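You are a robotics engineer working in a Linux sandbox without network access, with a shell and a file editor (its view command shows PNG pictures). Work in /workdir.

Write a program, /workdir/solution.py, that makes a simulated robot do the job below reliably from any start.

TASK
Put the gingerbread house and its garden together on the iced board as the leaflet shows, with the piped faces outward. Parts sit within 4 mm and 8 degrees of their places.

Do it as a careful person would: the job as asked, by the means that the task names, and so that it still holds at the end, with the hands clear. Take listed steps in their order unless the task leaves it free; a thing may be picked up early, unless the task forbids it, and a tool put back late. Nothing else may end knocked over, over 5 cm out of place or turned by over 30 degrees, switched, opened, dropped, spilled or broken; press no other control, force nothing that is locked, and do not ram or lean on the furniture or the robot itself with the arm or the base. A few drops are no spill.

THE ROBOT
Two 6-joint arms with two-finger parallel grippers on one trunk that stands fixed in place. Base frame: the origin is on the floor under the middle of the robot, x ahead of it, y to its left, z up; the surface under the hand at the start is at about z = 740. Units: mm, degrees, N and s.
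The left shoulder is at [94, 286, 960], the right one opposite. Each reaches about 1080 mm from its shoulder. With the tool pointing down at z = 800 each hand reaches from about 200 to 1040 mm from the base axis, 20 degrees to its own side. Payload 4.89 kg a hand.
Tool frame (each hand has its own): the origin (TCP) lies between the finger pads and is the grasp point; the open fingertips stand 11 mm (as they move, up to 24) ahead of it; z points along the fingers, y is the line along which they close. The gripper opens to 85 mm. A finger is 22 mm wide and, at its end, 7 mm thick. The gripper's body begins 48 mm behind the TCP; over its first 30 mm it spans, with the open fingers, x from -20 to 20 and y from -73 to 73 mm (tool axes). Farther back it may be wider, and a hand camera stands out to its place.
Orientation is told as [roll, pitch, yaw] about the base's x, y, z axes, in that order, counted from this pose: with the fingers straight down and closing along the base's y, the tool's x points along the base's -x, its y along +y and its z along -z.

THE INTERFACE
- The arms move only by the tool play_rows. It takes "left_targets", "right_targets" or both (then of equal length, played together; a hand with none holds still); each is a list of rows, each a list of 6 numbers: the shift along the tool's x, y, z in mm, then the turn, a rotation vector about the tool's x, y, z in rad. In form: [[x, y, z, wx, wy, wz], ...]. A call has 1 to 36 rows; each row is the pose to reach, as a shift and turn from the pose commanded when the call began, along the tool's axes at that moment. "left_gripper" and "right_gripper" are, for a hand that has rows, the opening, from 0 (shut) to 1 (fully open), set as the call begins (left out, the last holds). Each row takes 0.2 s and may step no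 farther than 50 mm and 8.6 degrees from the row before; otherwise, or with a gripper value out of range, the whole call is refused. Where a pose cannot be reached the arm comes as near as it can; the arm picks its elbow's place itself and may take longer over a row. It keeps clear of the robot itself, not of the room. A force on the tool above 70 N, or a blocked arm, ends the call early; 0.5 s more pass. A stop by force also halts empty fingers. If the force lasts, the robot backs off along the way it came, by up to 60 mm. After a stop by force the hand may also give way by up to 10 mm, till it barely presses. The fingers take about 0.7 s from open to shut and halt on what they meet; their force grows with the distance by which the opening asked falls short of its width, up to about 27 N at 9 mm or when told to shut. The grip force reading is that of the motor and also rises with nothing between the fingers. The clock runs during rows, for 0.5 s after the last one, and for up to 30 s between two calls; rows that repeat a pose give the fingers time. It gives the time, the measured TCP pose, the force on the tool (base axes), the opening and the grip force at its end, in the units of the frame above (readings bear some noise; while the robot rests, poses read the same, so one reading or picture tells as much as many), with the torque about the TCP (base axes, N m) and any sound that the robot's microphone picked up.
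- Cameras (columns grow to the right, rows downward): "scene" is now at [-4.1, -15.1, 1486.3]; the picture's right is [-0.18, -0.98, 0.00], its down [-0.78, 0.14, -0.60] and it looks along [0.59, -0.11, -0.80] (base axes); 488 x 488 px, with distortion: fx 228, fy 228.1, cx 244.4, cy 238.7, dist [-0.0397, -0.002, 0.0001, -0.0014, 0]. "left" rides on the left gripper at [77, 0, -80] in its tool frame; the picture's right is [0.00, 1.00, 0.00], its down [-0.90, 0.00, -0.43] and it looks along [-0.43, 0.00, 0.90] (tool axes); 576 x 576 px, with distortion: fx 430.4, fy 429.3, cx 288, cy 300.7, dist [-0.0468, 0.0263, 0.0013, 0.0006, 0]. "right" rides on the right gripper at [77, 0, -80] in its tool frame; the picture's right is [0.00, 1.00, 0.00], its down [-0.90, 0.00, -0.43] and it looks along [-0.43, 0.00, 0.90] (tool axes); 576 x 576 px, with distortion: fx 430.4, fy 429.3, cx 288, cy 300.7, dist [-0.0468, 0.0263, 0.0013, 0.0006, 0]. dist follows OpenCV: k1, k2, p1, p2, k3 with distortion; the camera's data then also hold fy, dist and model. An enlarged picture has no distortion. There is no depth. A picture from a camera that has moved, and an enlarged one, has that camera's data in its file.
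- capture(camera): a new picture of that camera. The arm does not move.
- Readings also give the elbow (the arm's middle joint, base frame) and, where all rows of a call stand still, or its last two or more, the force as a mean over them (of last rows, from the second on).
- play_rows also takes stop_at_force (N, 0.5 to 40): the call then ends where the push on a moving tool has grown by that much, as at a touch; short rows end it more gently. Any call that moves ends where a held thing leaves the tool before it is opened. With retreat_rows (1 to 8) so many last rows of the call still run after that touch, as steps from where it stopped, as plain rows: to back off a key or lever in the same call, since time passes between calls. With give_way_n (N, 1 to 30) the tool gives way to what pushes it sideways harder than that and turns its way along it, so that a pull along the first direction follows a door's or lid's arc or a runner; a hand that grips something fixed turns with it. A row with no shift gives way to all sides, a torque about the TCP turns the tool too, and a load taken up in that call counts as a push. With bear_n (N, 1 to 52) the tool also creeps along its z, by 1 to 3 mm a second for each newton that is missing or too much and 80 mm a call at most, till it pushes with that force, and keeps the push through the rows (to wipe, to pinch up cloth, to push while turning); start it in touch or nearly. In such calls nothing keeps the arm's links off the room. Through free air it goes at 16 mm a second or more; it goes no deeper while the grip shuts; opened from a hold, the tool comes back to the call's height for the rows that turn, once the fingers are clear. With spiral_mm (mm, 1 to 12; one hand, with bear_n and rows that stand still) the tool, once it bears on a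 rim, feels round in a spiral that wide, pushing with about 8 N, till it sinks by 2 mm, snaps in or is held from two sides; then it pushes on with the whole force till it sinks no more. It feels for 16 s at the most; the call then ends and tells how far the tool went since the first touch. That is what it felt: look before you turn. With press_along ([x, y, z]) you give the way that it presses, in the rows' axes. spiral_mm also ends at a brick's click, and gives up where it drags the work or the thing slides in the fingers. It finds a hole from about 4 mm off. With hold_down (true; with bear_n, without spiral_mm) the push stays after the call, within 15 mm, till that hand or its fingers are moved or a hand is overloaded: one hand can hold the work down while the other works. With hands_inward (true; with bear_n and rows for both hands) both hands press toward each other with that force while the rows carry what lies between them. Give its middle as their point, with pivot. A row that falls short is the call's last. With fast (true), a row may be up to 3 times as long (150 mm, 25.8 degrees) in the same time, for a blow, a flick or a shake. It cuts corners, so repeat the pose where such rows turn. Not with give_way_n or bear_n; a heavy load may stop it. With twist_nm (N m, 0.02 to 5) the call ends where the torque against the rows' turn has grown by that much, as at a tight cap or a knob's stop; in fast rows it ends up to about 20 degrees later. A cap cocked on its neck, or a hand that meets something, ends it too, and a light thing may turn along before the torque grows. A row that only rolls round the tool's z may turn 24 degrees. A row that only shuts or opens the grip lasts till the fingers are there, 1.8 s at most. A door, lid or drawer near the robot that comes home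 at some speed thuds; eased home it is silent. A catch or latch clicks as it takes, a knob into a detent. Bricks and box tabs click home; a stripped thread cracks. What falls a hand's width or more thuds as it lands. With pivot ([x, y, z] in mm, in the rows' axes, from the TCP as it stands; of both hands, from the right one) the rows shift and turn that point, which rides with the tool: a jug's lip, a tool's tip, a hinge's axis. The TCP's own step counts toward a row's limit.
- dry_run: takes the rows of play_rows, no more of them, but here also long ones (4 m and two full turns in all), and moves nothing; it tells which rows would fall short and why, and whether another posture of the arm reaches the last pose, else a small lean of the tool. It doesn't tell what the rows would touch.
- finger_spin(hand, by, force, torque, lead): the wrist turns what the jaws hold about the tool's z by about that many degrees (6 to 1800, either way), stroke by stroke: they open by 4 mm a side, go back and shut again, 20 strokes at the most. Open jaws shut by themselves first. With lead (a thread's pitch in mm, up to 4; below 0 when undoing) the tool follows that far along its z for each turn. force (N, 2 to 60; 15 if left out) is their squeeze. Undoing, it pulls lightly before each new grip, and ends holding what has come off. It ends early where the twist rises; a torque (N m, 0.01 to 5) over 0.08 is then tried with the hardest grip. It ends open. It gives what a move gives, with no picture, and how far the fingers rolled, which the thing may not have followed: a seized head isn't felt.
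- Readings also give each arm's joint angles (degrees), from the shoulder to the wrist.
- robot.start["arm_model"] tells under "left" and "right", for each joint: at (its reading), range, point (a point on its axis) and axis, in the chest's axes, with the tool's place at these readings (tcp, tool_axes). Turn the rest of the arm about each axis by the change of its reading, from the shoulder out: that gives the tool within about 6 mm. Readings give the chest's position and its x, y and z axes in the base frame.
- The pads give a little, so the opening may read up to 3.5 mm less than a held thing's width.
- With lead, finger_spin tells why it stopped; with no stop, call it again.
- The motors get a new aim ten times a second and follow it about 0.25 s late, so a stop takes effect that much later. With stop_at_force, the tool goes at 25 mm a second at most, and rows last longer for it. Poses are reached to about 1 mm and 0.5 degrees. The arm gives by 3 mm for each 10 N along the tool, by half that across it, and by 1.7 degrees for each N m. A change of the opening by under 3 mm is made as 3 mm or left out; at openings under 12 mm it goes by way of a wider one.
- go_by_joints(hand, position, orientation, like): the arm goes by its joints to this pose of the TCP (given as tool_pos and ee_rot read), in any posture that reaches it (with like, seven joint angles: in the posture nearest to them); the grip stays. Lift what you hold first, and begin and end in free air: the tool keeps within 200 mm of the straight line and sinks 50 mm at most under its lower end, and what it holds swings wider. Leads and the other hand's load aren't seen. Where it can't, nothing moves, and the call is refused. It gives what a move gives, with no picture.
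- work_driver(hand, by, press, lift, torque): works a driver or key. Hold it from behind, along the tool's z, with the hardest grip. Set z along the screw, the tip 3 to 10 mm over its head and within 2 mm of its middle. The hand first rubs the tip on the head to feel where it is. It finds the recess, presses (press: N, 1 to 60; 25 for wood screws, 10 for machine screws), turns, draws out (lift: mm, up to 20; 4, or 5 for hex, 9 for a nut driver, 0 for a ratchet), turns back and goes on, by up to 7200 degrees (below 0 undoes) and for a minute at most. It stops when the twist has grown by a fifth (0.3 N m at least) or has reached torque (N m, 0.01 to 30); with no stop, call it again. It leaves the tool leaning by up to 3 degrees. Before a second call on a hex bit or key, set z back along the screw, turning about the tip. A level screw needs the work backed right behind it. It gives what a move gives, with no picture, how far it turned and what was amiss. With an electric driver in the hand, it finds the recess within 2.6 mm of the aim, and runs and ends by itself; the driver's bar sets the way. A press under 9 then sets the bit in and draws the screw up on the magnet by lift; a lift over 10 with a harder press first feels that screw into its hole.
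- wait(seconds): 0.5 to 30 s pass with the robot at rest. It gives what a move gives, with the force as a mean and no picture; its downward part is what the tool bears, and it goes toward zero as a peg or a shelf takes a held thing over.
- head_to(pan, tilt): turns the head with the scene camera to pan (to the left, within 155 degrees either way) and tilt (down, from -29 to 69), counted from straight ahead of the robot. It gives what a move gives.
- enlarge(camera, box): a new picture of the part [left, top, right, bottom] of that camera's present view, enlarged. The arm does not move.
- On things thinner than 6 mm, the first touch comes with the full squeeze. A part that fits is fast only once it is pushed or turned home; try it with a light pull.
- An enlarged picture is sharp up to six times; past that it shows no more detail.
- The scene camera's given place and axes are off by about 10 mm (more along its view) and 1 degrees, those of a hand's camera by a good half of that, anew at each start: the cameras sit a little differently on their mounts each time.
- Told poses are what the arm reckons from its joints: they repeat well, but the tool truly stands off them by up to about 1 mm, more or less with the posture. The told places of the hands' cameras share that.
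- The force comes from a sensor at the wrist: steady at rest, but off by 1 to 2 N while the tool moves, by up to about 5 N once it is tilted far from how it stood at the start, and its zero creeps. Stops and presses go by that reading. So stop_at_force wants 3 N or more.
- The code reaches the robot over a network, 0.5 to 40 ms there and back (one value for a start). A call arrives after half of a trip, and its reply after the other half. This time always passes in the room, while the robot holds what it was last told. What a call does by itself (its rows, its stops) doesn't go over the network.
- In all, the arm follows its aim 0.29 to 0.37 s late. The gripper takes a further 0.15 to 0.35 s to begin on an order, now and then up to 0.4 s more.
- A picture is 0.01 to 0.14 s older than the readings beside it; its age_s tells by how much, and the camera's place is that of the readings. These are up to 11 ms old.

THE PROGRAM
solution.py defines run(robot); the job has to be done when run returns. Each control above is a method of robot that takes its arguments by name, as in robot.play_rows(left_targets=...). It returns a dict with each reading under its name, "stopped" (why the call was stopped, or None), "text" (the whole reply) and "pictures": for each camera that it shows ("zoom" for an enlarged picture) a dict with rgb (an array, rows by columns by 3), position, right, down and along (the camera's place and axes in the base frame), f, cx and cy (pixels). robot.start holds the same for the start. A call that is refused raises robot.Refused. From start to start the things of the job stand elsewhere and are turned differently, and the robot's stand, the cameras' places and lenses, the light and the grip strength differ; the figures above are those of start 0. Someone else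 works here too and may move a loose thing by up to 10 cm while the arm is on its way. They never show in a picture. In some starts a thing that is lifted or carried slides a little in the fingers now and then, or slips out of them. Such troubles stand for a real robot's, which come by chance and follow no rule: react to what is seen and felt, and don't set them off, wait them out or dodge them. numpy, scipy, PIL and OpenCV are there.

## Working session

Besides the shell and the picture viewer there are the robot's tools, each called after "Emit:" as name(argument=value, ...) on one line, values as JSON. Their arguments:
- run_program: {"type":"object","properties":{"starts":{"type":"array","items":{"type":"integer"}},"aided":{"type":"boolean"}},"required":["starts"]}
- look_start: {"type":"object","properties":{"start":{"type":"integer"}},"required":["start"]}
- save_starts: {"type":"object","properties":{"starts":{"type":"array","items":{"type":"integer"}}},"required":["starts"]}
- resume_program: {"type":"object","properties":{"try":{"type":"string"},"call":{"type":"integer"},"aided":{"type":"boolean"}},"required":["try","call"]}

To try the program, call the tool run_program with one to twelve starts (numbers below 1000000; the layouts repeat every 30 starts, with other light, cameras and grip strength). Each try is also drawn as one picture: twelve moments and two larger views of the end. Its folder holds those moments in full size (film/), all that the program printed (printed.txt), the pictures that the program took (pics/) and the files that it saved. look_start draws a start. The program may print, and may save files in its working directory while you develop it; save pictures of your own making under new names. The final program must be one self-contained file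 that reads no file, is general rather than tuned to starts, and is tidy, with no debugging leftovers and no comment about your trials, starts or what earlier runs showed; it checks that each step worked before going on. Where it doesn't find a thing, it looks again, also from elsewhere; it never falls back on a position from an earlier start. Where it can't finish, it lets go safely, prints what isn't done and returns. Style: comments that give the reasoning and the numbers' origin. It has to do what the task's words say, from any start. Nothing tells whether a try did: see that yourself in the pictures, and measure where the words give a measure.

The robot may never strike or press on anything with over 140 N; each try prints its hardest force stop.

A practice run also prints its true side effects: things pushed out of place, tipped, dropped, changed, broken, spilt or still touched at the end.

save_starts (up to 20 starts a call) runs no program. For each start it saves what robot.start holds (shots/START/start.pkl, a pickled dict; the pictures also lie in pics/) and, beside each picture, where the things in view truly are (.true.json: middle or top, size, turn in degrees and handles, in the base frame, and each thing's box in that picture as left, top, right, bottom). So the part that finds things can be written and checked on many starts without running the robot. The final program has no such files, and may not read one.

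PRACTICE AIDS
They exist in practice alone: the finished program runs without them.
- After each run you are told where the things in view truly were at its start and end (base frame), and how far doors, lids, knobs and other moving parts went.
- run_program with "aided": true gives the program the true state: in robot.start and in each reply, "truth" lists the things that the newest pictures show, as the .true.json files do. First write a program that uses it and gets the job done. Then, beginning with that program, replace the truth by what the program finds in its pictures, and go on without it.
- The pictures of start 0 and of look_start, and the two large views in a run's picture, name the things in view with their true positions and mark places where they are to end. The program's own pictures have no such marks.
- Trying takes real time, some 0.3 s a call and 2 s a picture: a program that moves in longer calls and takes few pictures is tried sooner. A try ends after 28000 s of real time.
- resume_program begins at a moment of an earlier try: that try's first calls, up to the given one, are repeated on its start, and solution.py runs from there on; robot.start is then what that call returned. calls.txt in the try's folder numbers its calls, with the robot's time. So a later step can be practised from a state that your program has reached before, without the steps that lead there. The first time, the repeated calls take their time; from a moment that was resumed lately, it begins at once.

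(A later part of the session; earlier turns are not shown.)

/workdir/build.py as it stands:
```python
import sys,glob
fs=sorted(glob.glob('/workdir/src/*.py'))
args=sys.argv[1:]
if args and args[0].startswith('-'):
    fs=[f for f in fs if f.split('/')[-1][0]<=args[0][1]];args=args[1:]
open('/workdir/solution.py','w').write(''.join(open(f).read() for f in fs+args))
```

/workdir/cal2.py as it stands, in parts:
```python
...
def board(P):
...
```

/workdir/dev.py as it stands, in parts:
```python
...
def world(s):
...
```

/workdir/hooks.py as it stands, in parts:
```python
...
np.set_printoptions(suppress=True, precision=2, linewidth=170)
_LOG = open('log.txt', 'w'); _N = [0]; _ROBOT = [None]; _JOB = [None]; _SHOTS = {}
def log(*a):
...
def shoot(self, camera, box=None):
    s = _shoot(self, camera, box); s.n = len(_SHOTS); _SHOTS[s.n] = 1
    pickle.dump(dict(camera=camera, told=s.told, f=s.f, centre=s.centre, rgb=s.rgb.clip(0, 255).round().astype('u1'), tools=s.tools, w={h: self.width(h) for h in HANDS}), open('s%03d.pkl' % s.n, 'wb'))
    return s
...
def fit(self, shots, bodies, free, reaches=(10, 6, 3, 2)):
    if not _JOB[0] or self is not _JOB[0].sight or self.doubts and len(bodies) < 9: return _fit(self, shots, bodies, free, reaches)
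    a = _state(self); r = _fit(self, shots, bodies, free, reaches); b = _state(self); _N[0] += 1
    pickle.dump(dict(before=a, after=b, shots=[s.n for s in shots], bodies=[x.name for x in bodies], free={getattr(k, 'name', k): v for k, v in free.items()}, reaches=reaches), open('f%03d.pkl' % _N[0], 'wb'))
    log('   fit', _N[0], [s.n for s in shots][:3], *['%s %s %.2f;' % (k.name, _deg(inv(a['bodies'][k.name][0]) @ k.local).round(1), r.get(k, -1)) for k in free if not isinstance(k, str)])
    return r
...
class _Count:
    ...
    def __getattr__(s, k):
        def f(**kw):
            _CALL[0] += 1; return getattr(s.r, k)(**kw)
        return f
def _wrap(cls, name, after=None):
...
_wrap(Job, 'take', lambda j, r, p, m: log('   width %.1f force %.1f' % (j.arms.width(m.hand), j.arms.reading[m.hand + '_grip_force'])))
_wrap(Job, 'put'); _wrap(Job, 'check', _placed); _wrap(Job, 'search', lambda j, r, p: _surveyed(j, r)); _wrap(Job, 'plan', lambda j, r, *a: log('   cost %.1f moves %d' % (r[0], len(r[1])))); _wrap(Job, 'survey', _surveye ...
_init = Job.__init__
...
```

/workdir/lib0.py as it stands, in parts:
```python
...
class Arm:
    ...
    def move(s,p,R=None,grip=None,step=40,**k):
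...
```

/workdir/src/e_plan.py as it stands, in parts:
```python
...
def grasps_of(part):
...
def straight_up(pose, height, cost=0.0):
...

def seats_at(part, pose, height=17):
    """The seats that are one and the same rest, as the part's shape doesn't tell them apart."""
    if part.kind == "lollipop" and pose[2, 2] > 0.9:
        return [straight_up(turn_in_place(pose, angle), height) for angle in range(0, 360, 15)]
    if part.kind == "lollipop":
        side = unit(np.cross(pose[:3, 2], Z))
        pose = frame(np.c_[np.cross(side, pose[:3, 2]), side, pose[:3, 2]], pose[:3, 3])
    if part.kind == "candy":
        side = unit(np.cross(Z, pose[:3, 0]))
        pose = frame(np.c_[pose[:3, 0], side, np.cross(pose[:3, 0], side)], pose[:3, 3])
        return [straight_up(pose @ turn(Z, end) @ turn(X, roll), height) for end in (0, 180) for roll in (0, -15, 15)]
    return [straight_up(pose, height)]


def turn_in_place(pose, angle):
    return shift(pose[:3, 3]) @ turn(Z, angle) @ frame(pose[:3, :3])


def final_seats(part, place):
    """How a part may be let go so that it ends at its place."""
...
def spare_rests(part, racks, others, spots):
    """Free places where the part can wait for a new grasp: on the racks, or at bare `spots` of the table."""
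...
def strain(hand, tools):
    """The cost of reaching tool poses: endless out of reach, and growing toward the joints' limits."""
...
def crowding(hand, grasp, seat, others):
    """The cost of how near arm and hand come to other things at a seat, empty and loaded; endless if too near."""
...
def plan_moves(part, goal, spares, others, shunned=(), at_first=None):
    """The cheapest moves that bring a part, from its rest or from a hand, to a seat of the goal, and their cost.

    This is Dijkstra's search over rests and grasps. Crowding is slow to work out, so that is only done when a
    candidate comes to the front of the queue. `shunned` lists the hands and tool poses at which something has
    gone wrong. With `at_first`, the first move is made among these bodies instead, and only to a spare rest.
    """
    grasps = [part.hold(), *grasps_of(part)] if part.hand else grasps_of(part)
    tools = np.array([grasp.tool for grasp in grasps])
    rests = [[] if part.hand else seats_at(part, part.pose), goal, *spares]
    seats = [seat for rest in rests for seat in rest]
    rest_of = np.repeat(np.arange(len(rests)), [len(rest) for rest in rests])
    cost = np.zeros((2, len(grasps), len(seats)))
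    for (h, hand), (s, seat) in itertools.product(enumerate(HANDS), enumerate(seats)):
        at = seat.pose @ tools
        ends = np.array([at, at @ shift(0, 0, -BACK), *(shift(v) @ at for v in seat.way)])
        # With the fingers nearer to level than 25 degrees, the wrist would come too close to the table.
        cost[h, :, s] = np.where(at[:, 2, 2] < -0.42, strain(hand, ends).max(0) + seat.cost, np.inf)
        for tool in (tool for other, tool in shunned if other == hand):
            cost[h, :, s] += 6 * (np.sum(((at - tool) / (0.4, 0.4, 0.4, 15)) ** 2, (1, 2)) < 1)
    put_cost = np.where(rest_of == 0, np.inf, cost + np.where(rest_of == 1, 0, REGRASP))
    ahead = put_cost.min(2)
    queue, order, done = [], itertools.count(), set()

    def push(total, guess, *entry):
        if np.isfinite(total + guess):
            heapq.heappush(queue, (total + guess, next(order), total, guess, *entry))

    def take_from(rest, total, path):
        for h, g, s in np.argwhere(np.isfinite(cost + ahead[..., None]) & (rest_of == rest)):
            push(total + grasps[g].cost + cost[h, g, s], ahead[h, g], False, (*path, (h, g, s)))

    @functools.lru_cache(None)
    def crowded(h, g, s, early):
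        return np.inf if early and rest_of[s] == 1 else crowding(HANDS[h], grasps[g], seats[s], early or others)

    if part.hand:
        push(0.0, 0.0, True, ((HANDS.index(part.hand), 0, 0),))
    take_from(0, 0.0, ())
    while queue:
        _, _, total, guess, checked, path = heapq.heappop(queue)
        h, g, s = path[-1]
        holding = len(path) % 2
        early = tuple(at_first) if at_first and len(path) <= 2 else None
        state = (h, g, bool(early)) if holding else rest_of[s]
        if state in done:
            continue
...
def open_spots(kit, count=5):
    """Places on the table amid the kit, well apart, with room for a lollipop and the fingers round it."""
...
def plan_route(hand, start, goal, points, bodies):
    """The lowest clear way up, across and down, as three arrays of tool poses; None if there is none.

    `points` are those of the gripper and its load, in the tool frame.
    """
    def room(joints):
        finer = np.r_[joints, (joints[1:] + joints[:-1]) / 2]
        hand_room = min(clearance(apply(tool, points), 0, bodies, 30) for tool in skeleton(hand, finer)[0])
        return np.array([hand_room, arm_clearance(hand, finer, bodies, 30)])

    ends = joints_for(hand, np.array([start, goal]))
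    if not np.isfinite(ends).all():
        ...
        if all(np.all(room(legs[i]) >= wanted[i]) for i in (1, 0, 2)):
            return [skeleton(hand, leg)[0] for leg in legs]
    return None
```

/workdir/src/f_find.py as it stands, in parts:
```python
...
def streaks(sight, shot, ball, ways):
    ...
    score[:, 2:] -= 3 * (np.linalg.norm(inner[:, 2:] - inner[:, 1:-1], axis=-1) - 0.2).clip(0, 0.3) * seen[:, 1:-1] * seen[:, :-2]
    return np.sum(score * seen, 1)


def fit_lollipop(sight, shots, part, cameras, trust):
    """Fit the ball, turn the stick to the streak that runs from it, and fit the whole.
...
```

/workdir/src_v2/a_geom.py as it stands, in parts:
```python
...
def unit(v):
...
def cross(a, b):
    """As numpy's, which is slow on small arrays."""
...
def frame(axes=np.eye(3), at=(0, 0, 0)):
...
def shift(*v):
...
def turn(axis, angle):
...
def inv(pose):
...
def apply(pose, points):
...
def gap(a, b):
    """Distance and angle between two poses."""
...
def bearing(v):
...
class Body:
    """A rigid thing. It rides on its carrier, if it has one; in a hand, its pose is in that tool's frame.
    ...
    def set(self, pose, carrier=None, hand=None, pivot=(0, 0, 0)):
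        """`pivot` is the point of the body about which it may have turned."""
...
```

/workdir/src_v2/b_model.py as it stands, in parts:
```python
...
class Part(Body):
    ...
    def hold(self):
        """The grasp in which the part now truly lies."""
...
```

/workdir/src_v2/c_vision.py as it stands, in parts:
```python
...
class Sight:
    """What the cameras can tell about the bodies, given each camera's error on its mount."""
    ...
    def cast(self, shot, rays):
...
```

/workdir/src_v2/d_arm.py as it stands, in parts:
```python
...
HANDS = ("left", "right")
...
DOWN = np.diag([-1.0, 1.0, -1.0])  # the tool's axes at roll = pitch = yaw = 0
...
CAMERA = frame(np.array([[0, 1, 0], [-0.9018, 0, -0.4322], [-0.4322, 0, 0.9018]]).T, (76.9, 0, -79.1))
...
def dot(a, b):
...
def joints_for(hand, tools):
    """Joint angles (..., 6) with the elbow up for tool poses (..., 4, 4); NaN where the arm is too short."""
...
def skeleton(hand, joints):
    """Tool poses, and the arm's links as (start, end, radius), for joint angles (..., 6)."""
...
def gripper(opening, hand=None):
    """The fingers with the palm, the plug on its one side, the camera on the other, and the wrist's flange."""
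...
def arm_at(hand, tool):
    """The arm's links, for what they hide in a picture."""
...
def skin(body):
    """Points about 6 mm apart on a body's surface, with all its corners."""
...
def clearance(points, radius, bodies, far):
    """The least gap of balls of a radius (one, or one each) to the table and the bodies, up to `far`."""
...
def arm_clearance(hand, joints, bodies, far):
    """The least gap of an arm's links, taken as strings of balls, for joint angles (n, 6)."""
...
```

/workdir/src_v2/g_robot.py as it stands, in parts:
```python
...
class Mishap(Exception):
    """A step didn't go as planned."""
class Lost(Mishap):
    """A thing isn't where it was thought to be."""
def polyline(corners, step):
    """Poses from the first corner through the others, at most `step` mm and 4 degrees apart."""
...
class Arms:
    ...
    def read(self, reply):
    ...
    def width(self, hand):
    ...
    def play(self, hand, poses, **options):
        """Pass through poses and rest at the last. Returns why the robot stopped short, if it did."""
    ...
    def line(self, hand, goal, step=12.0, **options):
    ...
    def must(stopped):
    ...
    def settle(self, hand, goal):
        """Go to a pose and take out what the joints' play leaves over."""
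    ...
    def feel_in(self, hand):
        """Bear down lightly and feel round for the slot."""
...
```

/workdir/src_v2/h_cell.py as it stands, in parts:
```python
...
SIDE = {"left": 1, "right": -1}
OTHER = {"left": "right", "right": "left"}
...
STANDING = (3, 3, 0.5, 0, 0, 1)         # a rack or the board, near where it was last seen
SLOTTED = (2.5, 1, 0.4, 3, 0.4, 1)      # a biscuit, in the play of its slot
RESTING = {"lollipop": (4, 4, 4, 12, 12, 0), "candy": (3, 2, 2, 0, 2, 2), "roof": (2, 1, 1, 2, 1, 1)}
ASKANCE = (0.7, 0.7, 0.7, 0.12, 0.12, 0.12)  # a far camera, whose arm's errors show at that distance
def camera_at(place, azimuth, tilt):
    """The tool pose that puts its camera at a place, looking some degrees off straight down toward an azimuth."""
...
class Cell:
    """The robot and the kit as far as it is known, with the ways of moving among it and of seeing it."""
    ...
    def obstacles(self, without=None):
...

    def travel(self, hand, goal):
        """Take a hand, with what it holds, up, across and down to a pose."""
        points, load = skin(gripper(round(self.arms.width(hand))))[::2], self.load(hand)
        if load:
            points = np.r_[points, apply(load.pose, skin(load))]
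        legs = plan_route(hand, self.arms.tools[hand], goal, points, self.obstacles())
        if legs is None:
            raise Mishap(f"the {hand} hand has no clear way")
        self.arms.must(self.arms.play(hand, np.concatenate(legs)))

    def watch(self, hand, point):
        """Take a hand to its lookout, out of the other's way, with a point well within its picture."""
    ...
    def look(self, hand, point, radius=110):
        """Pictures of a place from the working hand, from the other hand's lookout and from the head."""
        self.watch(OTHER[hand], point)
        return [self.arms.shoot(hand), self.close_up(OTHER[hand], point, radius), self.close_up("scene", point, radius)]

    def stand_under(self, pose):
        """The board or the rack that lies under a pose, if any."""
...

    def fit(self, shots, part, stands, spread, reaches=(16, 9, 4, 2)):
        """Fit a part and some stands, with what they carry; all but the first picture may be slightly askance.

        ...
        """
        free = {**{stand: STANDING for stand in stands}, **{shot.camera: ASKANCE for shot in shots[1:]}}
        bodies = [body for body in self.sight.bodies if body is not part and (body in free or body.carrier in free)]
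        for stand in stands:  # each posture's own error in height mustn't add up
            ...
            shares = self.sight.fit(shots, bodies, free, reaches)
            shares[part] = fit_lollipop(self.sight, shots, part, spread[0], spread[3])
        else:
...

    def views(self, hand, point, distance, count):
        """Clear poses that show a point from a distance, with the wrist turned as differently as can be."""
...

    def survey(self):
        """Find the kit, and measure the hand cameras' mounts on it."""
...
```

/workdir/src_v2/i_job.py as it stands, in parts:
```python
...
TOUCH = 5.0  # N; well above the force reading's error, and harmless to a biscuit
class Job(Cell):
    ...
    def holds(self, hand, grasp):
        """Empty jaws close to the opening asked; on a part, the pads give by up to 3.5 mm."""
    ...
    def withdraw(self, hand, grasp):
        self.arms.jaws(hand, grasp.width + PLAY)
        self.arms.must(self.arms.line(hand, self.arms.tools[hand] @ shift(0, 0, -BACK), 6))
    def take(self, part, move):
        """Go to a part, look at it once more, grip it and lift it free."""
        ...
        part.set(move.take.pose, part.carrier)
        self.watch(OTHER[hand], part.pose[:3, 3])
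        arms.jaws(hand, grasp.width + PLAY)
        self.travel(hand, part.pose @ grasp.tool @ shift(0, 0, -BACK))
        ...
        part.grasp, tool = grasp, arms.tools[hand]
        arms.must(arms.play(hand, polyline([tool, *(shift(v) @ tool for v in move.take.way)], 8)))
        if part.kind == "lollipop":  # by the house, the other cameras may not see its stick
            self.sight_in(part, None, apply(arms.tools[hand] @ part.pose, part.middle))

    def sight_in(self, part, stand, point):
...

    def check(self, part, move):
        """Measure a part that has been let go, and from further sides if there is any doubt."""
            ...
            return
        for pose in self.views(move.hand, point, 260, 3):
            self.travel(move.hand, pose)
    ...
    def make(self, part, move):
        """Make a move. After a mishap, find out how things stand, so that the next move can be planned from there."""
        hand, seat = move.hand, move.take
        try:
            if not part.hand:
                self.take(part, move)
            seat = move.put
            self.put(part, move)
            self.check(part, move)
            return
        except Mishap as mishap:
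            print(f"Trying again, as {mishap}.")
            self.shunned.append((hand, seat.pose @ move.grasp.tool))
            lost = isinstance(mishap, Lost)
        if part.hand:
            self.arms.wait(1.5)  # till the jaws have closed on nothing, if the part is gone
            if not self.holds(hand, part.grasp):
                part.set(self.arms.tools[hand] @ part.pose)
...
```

View /workdir/pics/a.png

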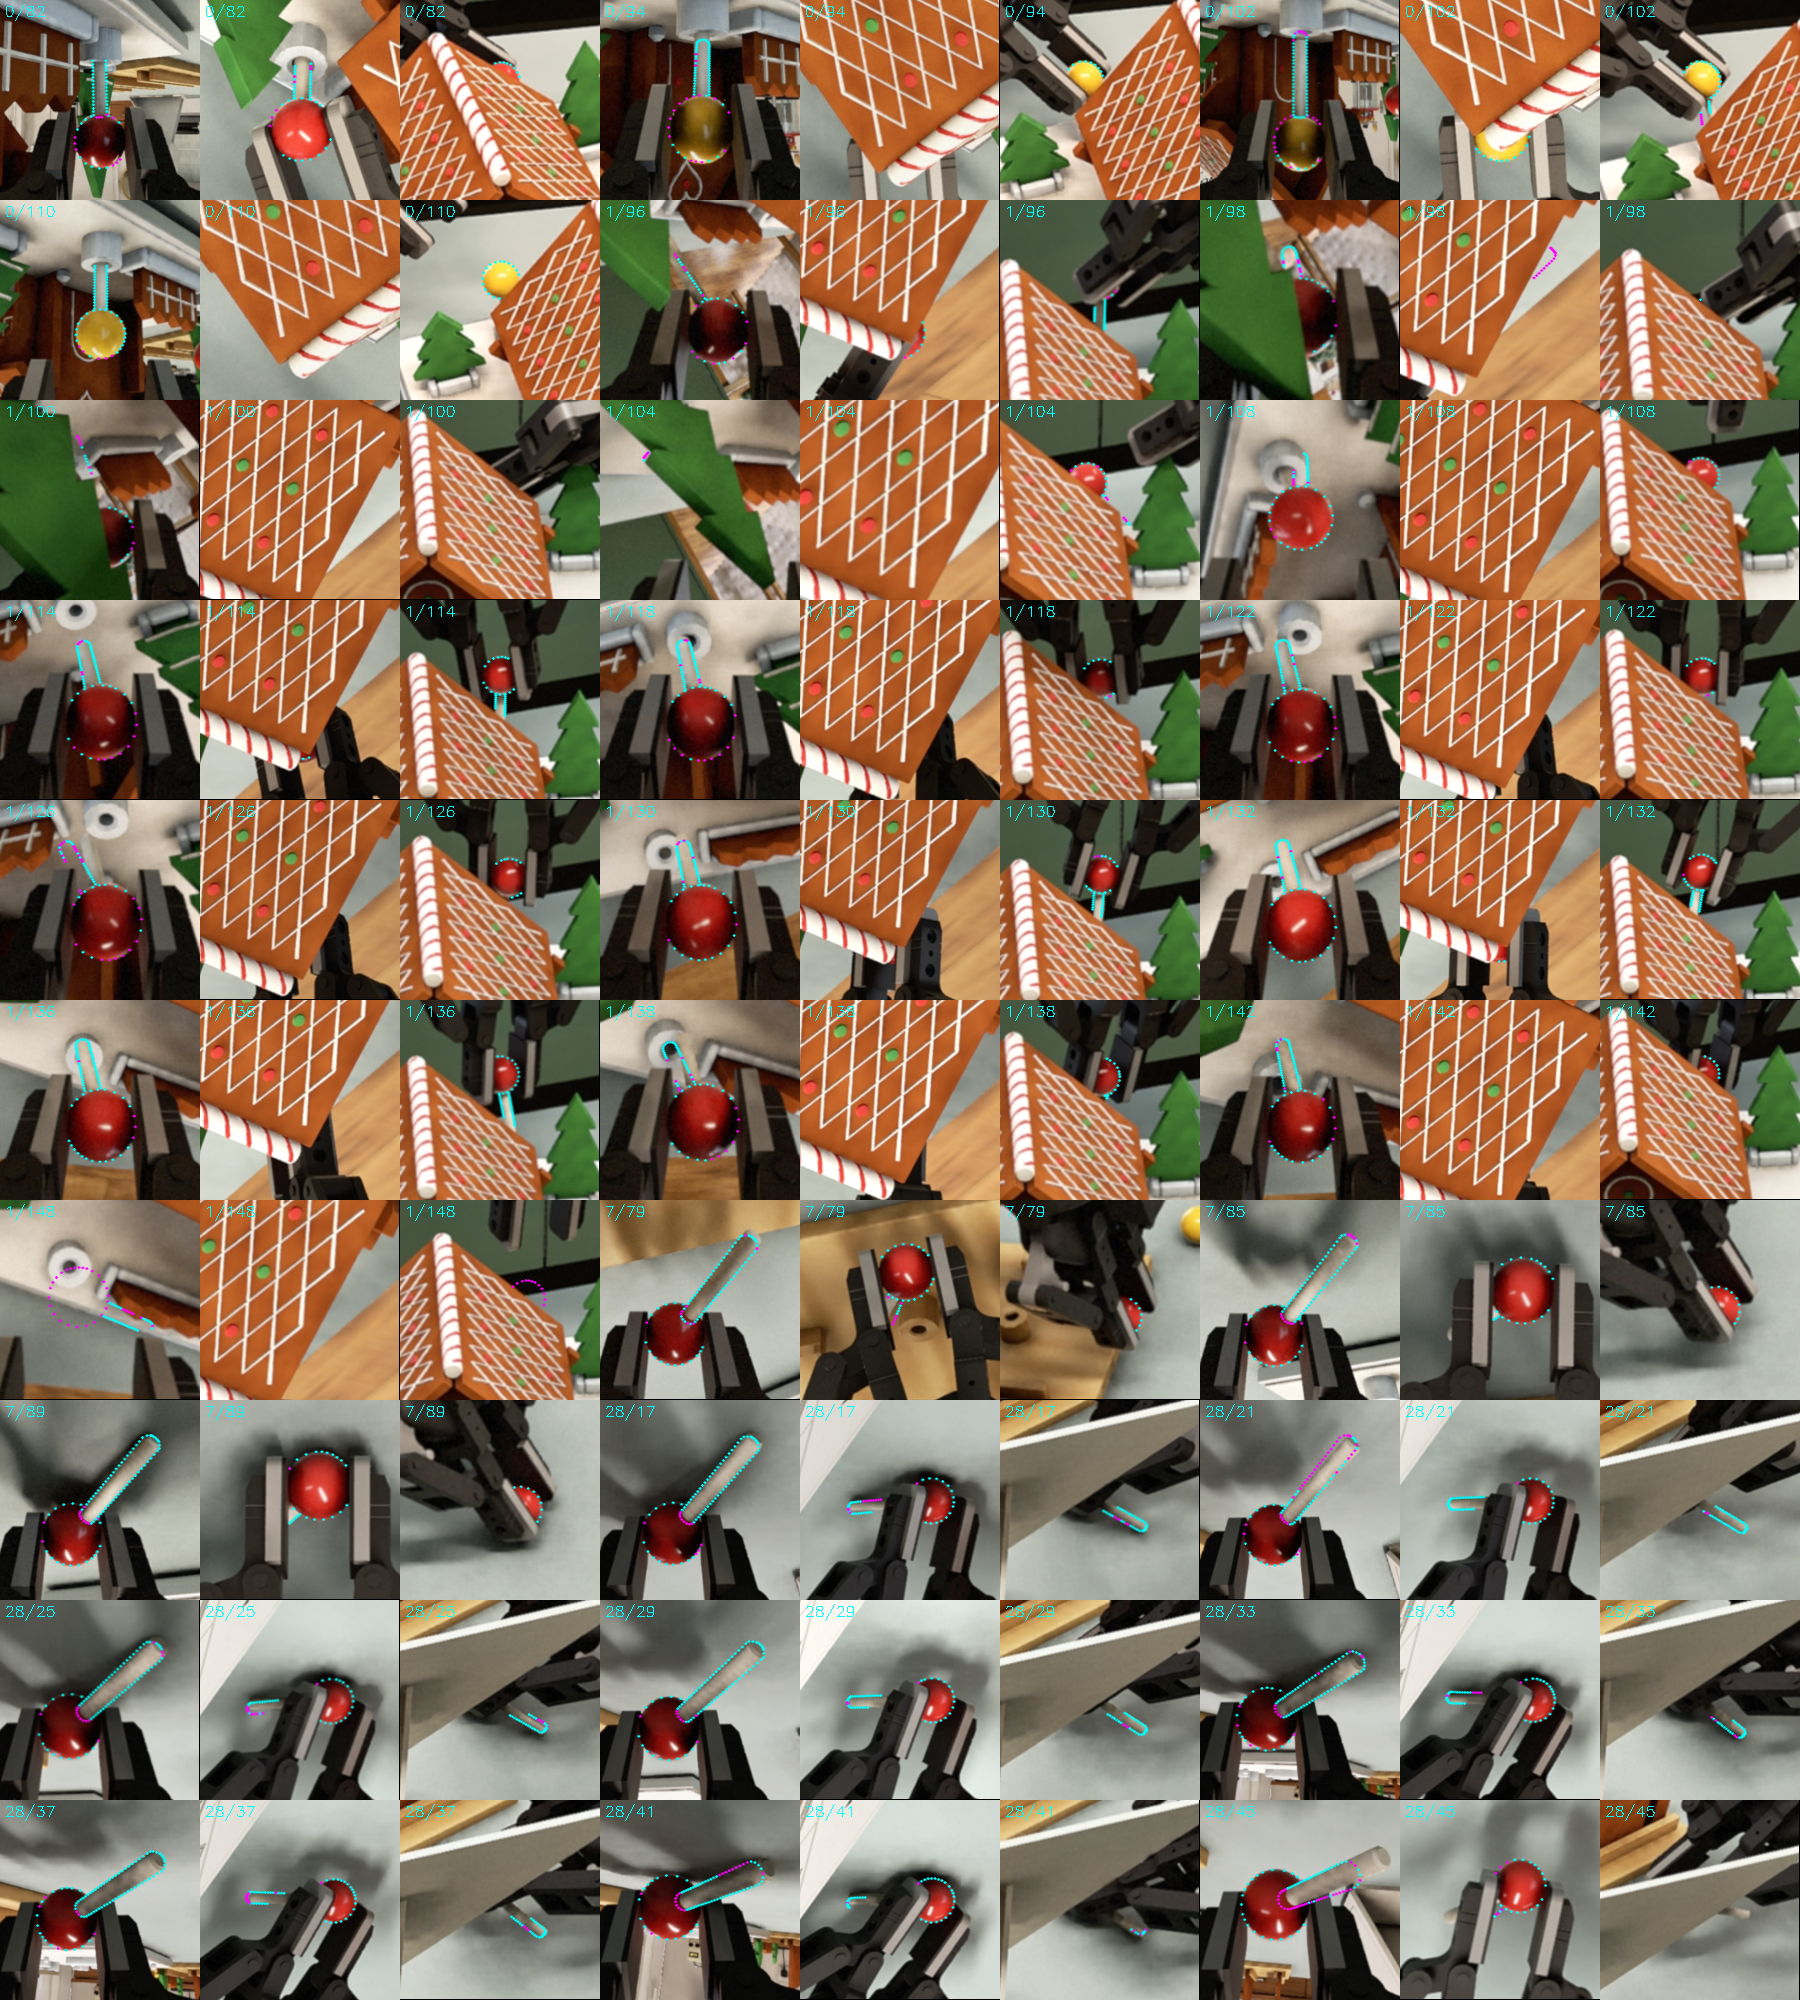

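```bash
cd /workdir; python3 - <<'E'
def sub(p,a,b):
    s=open(p).read(); assert s.count(a)==1,(p,a,s.count(a)); open(p,'w').write(s.replace(a,b))
sub('src/f_find.py','''    return np.sum(score * seen, 1)
''','''    return np.sum(score * seen, 1) * np.sqrt(1 - dot(along, ray)[:, 0] ** 2)  # a foreshortened bar proves less
''')
p='src/e_plan.py'
sub(p,'''def seats_at(part, pose, height=17):
    """The seats that are one and the same rest, as the part's shape doesn't tell them apart."""
    if part.kind == "lollipop" and pose[2, 2] > 0.9:
        return [straight_up(turn_in_place(pose, angle), height) for angle in range(0, 360, 15)]
    if part.kind == "lollipop":
        side = unit(np.cross(pose[:3, 2], Z))
        pose = frame(np.c_[np.cross(side, pose[:3, 2]), side, pose[:3, 2]], pose[:3, 3])
''','''def lolls(part, pose):
    """Whether this is a lollipop that lies on its side."""
    return part.kind == "lollipop" and pose[2, 2] < 0.9


def seats_at(part, pose, height=17):
    """The seats that are one and the same rest, as the part's shape doesn't tell them apart."""
    if lolls(part, pose):
        side = unit(np.cross(pose[:3, 2], Z))
        pose = frame(np.c_[np.cross(side, pose[:3, 2]), side, pose[:3, 2]], pose[:3, 3])
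    elif part.kind == "lollipop":
        return [straight_up(shift(pose[:3, 3]) @ turn(Z, angle), height) for angle in range(0, 360, 15)]
''')
sub(p,'''def turn_in_place(pose, angle):
    return shift(pose[:3, 3]) @ turn(Z, angle) @ frame(pose[:3, :3])


''','')
sub(p,'''    grasps = [part.hold(), *grasps_of(part)] if part.hand else grasps_of(part)
''','''    holds = [part.hold(), part.grasp] if part.hand else []
    grasps = holds + grasps_of(part)
''')
sub(p,'''        for tool in (tool for other, tool in shunned if other == hand):
            cost[h, :, s] += 6 * (np.sum(((at - tool) / (0.4, 0.4, 0.4, 15)) ** 2, (1, 2)) < 1)
''','''        for tool in (tool for other, tool in shunned if other == hand):
            cost[h, :, s] += 6 * (np.sum(((at - tool) / (0.4, 0.4, 0.4, 15)) ** 2, (1, 2)) < 1)
        if holds:  # a lollipop can be laid down as it was taken, however it has turned in the fingers since
            cost[h, 0 if lolls(part, seat.pose) else 1, s] = np.inf
''')
sub(p,'''            push(total + grasps[g].cost + cost[h, g, s], ahead[h, g], False, (*path, (h, g, s)))
''','''            if g >= len(holds):
                push(total + grasps[g].cost + cost[h, g, s], ahead[h, g], False, (*path, (h, g, s)))
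''')
sub(p,'''    if part.hand:
        push(0.0, 0.0, True, ((HANDS.index(part.hand), 0, 0),))
''','''    for g in range(len(holds)):
        push(0.0, 0.0, True, ((HANDS.index(part.hand), g, 0),))
''')

p='src/h_cell.py'
sub(p,'''    def travel(self, hand, goal):
        """Take a hand, with what it holds, up, across and down to a pose."""
        points, load = skin(gripper(round(self.arms.width(hand))))[::2], self.load(hand)
        if load:
            points = np.r_[points, apply(load.pose, skin(load))]
        legs = plan_route(hand, self.arms.tools[hand], goal, points, self.obstacles())
        if legs is None:
            raise Mishap(f"the {hand} hand has no clear way")
        self.arms.must(self.arms.play(hand, np.concatenate(legs)))
''','''    def limbs(self, hand, tool):
        """A gripper and its arm at a pose, as obstacles."""
        return [Body("gripper", gripper(round(self.arms.width(hand))).solids, pose=tool), arm_at(hand, tool)]

    def route(self, hand, goal):
        points, load = skin(gripper(round(self.arms.width(hand))))[::2], self.load(hand)
        if load:
            points = np.r_[points, apply(load.pose, skin(load))]
        bodies = self.obstacles() + self.limbs(OTHER[hand], self.arms.tools[OTHER[hand]])
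        return plan_route(hand, self.arms.tools[hand], goal, points, bodies)

    def travel(self, hand, goal):
        """Take a hand, with what it holds, up, across and down to a pose."""
        poses = self.route(hand, goal)
        if poses is None:
            raise Mishap(f"the {hand} hand has no clear way")
        self.arms.must(self.arms.play(hand, poses))
''')
sub('src/e_plan.py','''    """The lowest clear way up, across and down, as three arrays of tool poses; None if there is none.''','''    """The tool poses of the lowest clear way up, across and down; None if there is none.''')
sub('src/e_plan.py','''            return [skeleton(hand, leg)[0] for leg in legs]''','''            return skeleton(hand, np.concatenate(legs))[0]''')
sub(p,'''        """Pictures of a place from the working hand, from the other hand's lookout and from the head."""
        self.watch(OTHER[hand], point)
''','''        """Pictures of a place from the working hand, from the other hand and from the head."""
''')
sub(p,'''    def fit(self, shots, part, stands, spread, reaches=(16, 9, 4, 2)):''','''    def fit(self, shots, part, stands, spread, reaches=(16, 9, 4, 2), trust=3):''')
sub(p,'''        free = {**{stand: STANDING for stand in stands}, **{shot.camera: ASKANCE for shot in shots[1:]}}
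''','''        cameras = {shot.camera: ASKANCE for shot in shots[1:]}
        free = {**{stand: STANDING for stand in stands}, **cameras}
''')
sub(p,'''fit_lollipop(self.sight, shots, part, spread[0], spread[3])''','''fit_lollipop(self.sight, shots, part, cameras, trust)''')
sub(p,'''RESTING = {"lollipop": (4, 4, 4, 12, 12, 0), "candy"''','''RESTING = {"candy"''')
s=open(p).read();i=s.index('    def views(');j=s.index('    def survey(')
s=s[:i]+'''    def outlooks(self, hand, point, distance, bodies, room):
        """Poses with room round hand and arm, from which the hand's camera shows a point at a distance."""
        poses = [camera_at((0, 0, 0), azimuth, tilt)
                 for azimuth in range(-150, 151, 25) for tilt in (-10, 5, 20, 35, 50, 62)]
        poses = np.array([shift(point - apply(pose @ CAMERA, (0, -0.1 * distance, distance))) @ pose for pose in poses])
        return [pose for pose in poses[strain(hand, poses) < 1]
                if clearance(apply(pose, skin(gripper(85))), 0, bodies, room) >= room
                and arm_clearance(hand, joints_for(hand, pose[None]), bodies, room) >= room]

    def views(self, hand, point, distance, count):
        """Some outlooks on a point, with the wrist turned as differently as can be."""
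        poses, chosen = self.outlooks(hand, point, distance, self.obstacles(), 40), [frame(DOWN)]
        while poses and len(chosen) <= count:
            chosen.append(max(poses, key=lambda pose: min(gap(pose, other)[1] for other in chosen)))
        return sorted(chosen[1:], key=lambda pose: joints_for(hand, pose)[5])

    def peer(self, part, tool):
        """Bring the idle hand round from its lookout, if it can then see a part that is held at a pose much better."""
        idle, pose = OTHER[part.hand], tool @ part.pose
        bodies = self.obstacles() + self.limbs(part.hand, tool)
        points, middle = apply(pose, part.edges[::7, 0]), apply(pose, part.middle)
        own = unit(apply(tool, CAMERA[:3, 3]) - middle)

        def worth(outlook):
            """The share of the part in view, less where the view repeats the hand's own or takes a biscuit edge-on."""
            eye = apply(outlook, CAMERA[:3, 3])
            view, rays = unit(eye - middle), unit(points - eye)
            hit = np.min([body.cast(apply(inv(body.pose), eye), rays @ body.pose[:3, :3])[0] for body in bodies], 0)
            facing = 1 if part.kind in ("lollipop", "candy") else 0.3 + abs(view @ pose[:3, 1])
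            return np.mean(hit > np.linalg.norm(points - eye, axis=1) - 1) * np.linalg.norm(cross(view, own)) * facing

        least = 2 * worth(self.arms.tools[idle])
        for outlook in sorted(self.outlooks(idle, middle, 400, bodies, 70), key=worth, reverse=True) if least < 0.8 else ():
            poses = self.route(idle, outlook) if worth(outlook) > least else None
            if poses is not None:
                self.arms.must(self.arms.play(idle, poses))
                return

'''+s[j:]
open(p,'w').write(s)

p='src/i_job.py'
s=open(p).read();i=s.index('        if part.kind == "lollipop":  # by the house');j=s.index('    def check(')
s=s[:i]+'''
    def sight_in(self, part, stand, point, touched=False):
        """Look at a held part and at the stand that it is to go on, and refine the poses of both."""
        if not self.holds(part.hand, part.grasp):
            raise Lost(f"the {part.name} has slipped out")
        shots = self.look(part.hand, point, 60 + part.radius * 0.7)
        start = part.local
        across = np.abs(start[1, :3])  # between the pads it can only slide along them, and turn about this axis
        shares = self.fit(shots, part, [stand] if stand else [], (*1 - 0.3 * across, 0.6, 0.6, 0.6), trust=2 if touched else 4)
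        share = shares.pop(part)
        if share < 0.8 and part.kind != "lollipop":  # perhaps it has slid
            close, part.local = part.local, start
            wide = self.fit(shots, part, [], (*8 - 7.5 * across, *0.5 + 8 * across), (45, 28, 16, 9, 4, 2))[part]
            if wide > share + 0.08:
                share = wide
            else:
                part.local = close
        if share < 0.35 or max(shares.values(), default=1) < 0.5:
            raise Lost(f"the {part.name} or its seat isn't where it should be")

    def lay(self, part, move):
        """Lay a held lollipop on its side. It settles by itself, so only the fingers have to be in the right place."""
        tool = move.put.pose @ part.grasp.tool
        self.travel(move.hand, shift(move.put.way[-1]) @ tool)
        self.arms.line(move.hand, tool, 2.5, stop_at_force=TOUCH)
        part.set(move.put.pose, self.stand_under(move.put.pose))
        self.withdraw(move.hand, part.grasp)

    def put(self, part, move):
        """Carry a held part to a seat, set it in by sight and touch, and let it go."""
        hand, arms, way = move.hand, self.arms, move.put.way
        stand, lollipop = self.stand_under(move.put.pose), part.kind == "lollipop"
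        seat = Body("seat", part.solids)
        seat.set(move.put.pose, stand)

        def tool(offset=np.zeros(3)):
            return shift(offset) @ seat.pose @ inv(part.pose)

        def look(touched=False):
            self.sight_in(part, stand, apply(seat.pose, part.middle) + way[0] / 2, touched)

        def seated():
            """A stick that has missed its hole ends 13 mm or more away; in the hole, its tip can only be guessed."""
            foot = Z * part.corners[:, 2].min()
            off = apply(arms.tools[hand] @ part.pose, foot) - apply(seat.pose, foot)
            return off[2] < (5 if lollipop else 2.5) and np.linalg.norm(off[:2]) < (7 if lollipop else 4)

        def approach(offsets):
            distance, angle = gap(part.hold().tool, move.grasp.tool)
            now = move.put._replace(pose=seat.pose)
            if (distance > 4 or angle > 5) and np.isinf(crowding(hand, part.hold(), now, self.obstacles())):
                raise Mishap(f"the {part.name} has slid in the fingers")
            if len(offsets):
                arms.must(arms.play(hand, polyline([arms.tools[hand], *map(tool, offsets)], 8)))
            arms.settle(hand, tool(way[0]))

        def back_out(offsets):
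            now = arms.tools[hand]
            ends = [shift(*v[:2], max(tool(v)[2, 3] - now[2, 3], 0)) @ now for v in offsets]
            arms.play(hand, polyline([now, *ends], 8))

        self.travel(hand, tool(way[-1]))
        self.peer(part, tool(way[0]))
        look()
        try:
            approach(way[::-1])
            for attempt in range(4):
                look(attempt > 0)
                approach([])
                arms.line(hand, tool(), 2.5, stop_at_force=TOUCH)
                if lollipop:  # so lightly held, it may have given way unfelt
                    look(True)
                elif attempt and not seated():
                    arms.feel_in(hand)
                if seated():
                    break
                back_out(way[:1])
            else:
                raise Mishap(f"the {part.name} doesn't go into its seat")
        except Mishap:
            back_out(way)
            raise
        # Once let go, a roof or the candy stick sinks into its place.
        sinks = move.last and part.kind in ("roof", "candy")
        part.set(self.board.pose @ part.place if sinks else arms.tools[hand] @ part.pose, stand)
        self.withdraw(hand, part.grasp)

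    def astray(self, part):
        place = self.board.pose @ part.place
        if part.kind == "lollipop":  # it leans in the play of its hole, and nowhere else could its ball stand so high
            return np.linalg.norm((part.pose - place)[:3, 3] / (8, 8, 3))
        return part.astray(part.pose, place)

'''+s[j:]
open(p,'w').write(s)
sub(p,'''        arms.must(arms.play(hand, polyline([tool, *(shift(v) @ tool for v in move.take.way)], 8)))
''','''        arms.must(arms.play(hand, polyline([tool, *(shift(v) @ tool for v in move.take.way)], 8)))
        if part.kind == "lollipop" and not lolls(part, move.put.pose):  # its stick is harder to see over the board
            self.sight_in(part, None, apply(arms.tools[hand] @ part.pose, part.middle), True)
''')
sub(p,'''        self.watch(OTHER[hand], part.pose[:3, 3])
        arms.jaws''','''        arms.jaws''')
sub(p,'''        for pose in self.views(move.hand, point, 260, 3):''','''        self.watch(OTHER[move.hand], point)
        for pose in self.views(move.hand, point, 260, 3):''')
sub(p,'''            if not part.hand:
                self.take(part, move)
            seat = move.put
            self.put(part, move)
            self.check(part, move)
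            return
        except Mishap as mishap:
            print(f"Trying again, as {mishap}.")
            self.shunned.append((hand, seat.pose @ move.grasp.tool))
            lost = isinstance(mishap, Lost)
''','''            if not part.hand:
                self.watch(OTHER[hand], seat.pose[:3, 3])
                self.take(part, move)
            seat = move.put
            self.watch(OTHER[hand], seat.pose[:3, 3])
            (self.lay if lolls(part, seat.pose) else self.put)(part, move)
            self.check(part, move)
        except Mishap as mishap:
            print(f"Trying again, as {mishap}.")
            self.shunned.append((hand, seat.pose @ move.grasp.tool))
            lost = isinstance(mishap, Lost)
        self.watch(OTHER[hand], seat.pose[:3, 3])
''')
sub(p,'''        hand, seat = move.hand, move.take
''','''        hand, seat, lost = move.hand, move.take, False
''')
E
python3 - <<'E'
import json,glob
f=sorted(glob.glob('/workdir/shots/0/pics/*.true.json'))[0];d=json.load(open(f));print(d.keys());print([t for t in d['things'] if 'lolli' in t['name'] or 'fence' in t['name']])
E
```

```text
dict_keys(['time_s', 'things'])
[{'name': 'red lollipop', 'centre': [533.0, 270.0, 748.0], 'size': [23.0, 23.0, 60.0], 'yaw': 9.0, 'tilt': 80, 'foot_top_z': [730.0, 766.0], 'box': [133, 264, 197, 291]}, {'name': 'yellow lollipop', 'centre': [899.0, 149.0, 748.0], 'size': [23.0, 23.0, 60.0], 'yaw': -58.0, 'tilt': 79, 'foot_top_z': [729.0, 766.0], 'box': [99, 521, 127, 544]}]
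```

```bash
cd /workdir; python3 - <<'E'
def sub(p,a,b):
    s=open(p).read(); assert s.count(a)==1,(p,a,s.count(a)); open(p,'w').write(s.replace(a,b))
p='hooks.py'
sub(p,"w={h: self.width(h) for h in HANDS})","w={h: self.width(h) for h in HANDS}, truth=_TRUTH[0])")
sub(p,"_SHOTS = {}","_SHOTS = {}; _TRUTH = [None]")
sub(p,"_CALL[0] += 1; return getattr(s.r, k)(**kw)","_CALL[0] += 1; r = getattr(s.r, k)(**kw); _TRUTH[0] = r.get('truth'); return r")
sub(p,"for k in free if not isinstance(k, str)])","for k in free if not isinstance(k, str)], 'max %.2f' % max([v for k, v in r.items() if not k.hand] or [0]))")
sub(p,"_wrap(Job, 'put');","_wrap(Job, 'put'); _wrap(Job, 'lay'); _wrap(Job, 'peer', lambda j, r, p, t: log('   idle at', j.arms.tools[OTHER[p.hand]][:3, 3].round()));")
E
cat > tp.py <<'E'
from dev import *
class FA:
    def __init__(s): s.tools={};s.w={'left':85,'right':85}
    def width(s,h): return s.w[h]
    def play(s,h,p): s.tools[h]=p[-1];s.n=len(p)
    def must(s,x): pass
for st in map(int,sys.argv[1:]):
    K,P=world(st);c=Cell.__new__(Cell);c.kit=K;c.parts=P;c.board=K[0];c.racks=K[1:3];c.sight=Sight(K+P);c.arms=FA();spots=open_spots(K);out=[]
    for i,p in enumerate(P):
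        if p.pose is None: continue
        others=c.obstacles(p);cost,mv=plan_moves(p,final_seats(p,K[0].pose@p.place),spare_rests(p,K[1:3],others,spots),others)
        if mv:
            m=mv[-1];h=m.hand;o=OTHER[h];p.set(inv(m.grasp.tool),hand=h);c.arms.w={h:m.grasp.width,o:85}
            c.arms.tools[h]=shift(m.put.way[-1])@m.put.pose@m.grasp.tool
            place=np.array([450,500*SIDE[o],1330]);ray=m.put.pose[:3,3]-place
            home=c.arms.tools[o]=camera_at(place,np.clip(bearing(ray),-110,110),min(np.degrees(np.arccos(-unit(ray)[2]))+5,60))
            t=time.time();c.peer(p,shift(m.put.way[0])@m.put.pose@m.grasp.tool)
            if c.arms.tools[o] is not home:
                e=apply(inv(K[0].pose),apply(c.arms.tools[o],CAMERA[:3,3]))-p.place[:3,3];back=c.route(o,home)
                out.append('%d%s:az%d,el%d%s(%.0fs)'%(i,h[0],bearing(e),np.degrees(np.arcsin(unit(e)[2])),'' if back is not None else 'NOBACK',time.time()-t))
            else: out.append('%d%s'%(i,h[0]))
        p.set(K[0].pose@p.place)
    print(st,round(bearing(K[0].pose[:3,0])),*out,flush=True)
E
export OMP_NUM_THREADS=1 OPENBLAS_NUM_THREADS=1; (python3 tp.py 0 1 2 4 > o1.txt 2>&1 &  python3 tp.py 7 10 15 21 > o2.txt 2>&1; wait); cat o1.txt o2.txt
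```

```text
0 101 0r 1r 2r 3r:az-45,el47(0s) 4r 5l 6l 7r:az-21,el40(0s) 8l:az103,el38(0s) 9l 10l 11l:az134,el74(0s)
1 78 0r 1r 2r 3r 4r 5r 6r 7r:az52,el51(0s) 8r 9r 10r:az27,el33(0s) 11r
2 -2 0r 1r 2r 3r 4l:az-173,el85(0s) 5l 6l 7l:az-78,el40(0s) 8r 9r:az102,el75(0s) 10r 11r:az127,el74(0s)
4 -82 0r 1r 2r 3r 4r 5r 6r 7r:az-148,el40(0s) 8r 9r 10r 11r
7 -176 0r:az-54,el39(0s) 1r:az-29,el39(0s) 2r 3r 4l 5l:az92,el40(0s) 6l 7l 8l 9l:az121,el63(0s) 10l:az101,el89(0s) 11l
10 -129 0l 1l 2l:az48,el47(0s) 3l:az48,el47(0s) 4l 5l 6l 7l:az-26,el40(0s) 8l 9l:az48,el49(0s) 10r:az49,el75(0s) 11l
15 86 0r 1r 2r 3r 4r 5l 6l:az-166,el36(0s) 7r:az44,el51(0s) 8l:az119,el38(0s) 9l 10r:az19,el33(0s) 11r
21 89 0r 1r 2r 3r 4r 5l 6l 7r:az66,el40(0s) 8l:az116,el50(0s) 9r 10r:az11,el74(0s) 11l:az171,el74(0s)
```

```bash
cd /workdir; python3 build.py hooks.py; python3 -m pyflakes solution.py 2>/dev/null | head
```

```text
(no output)
```

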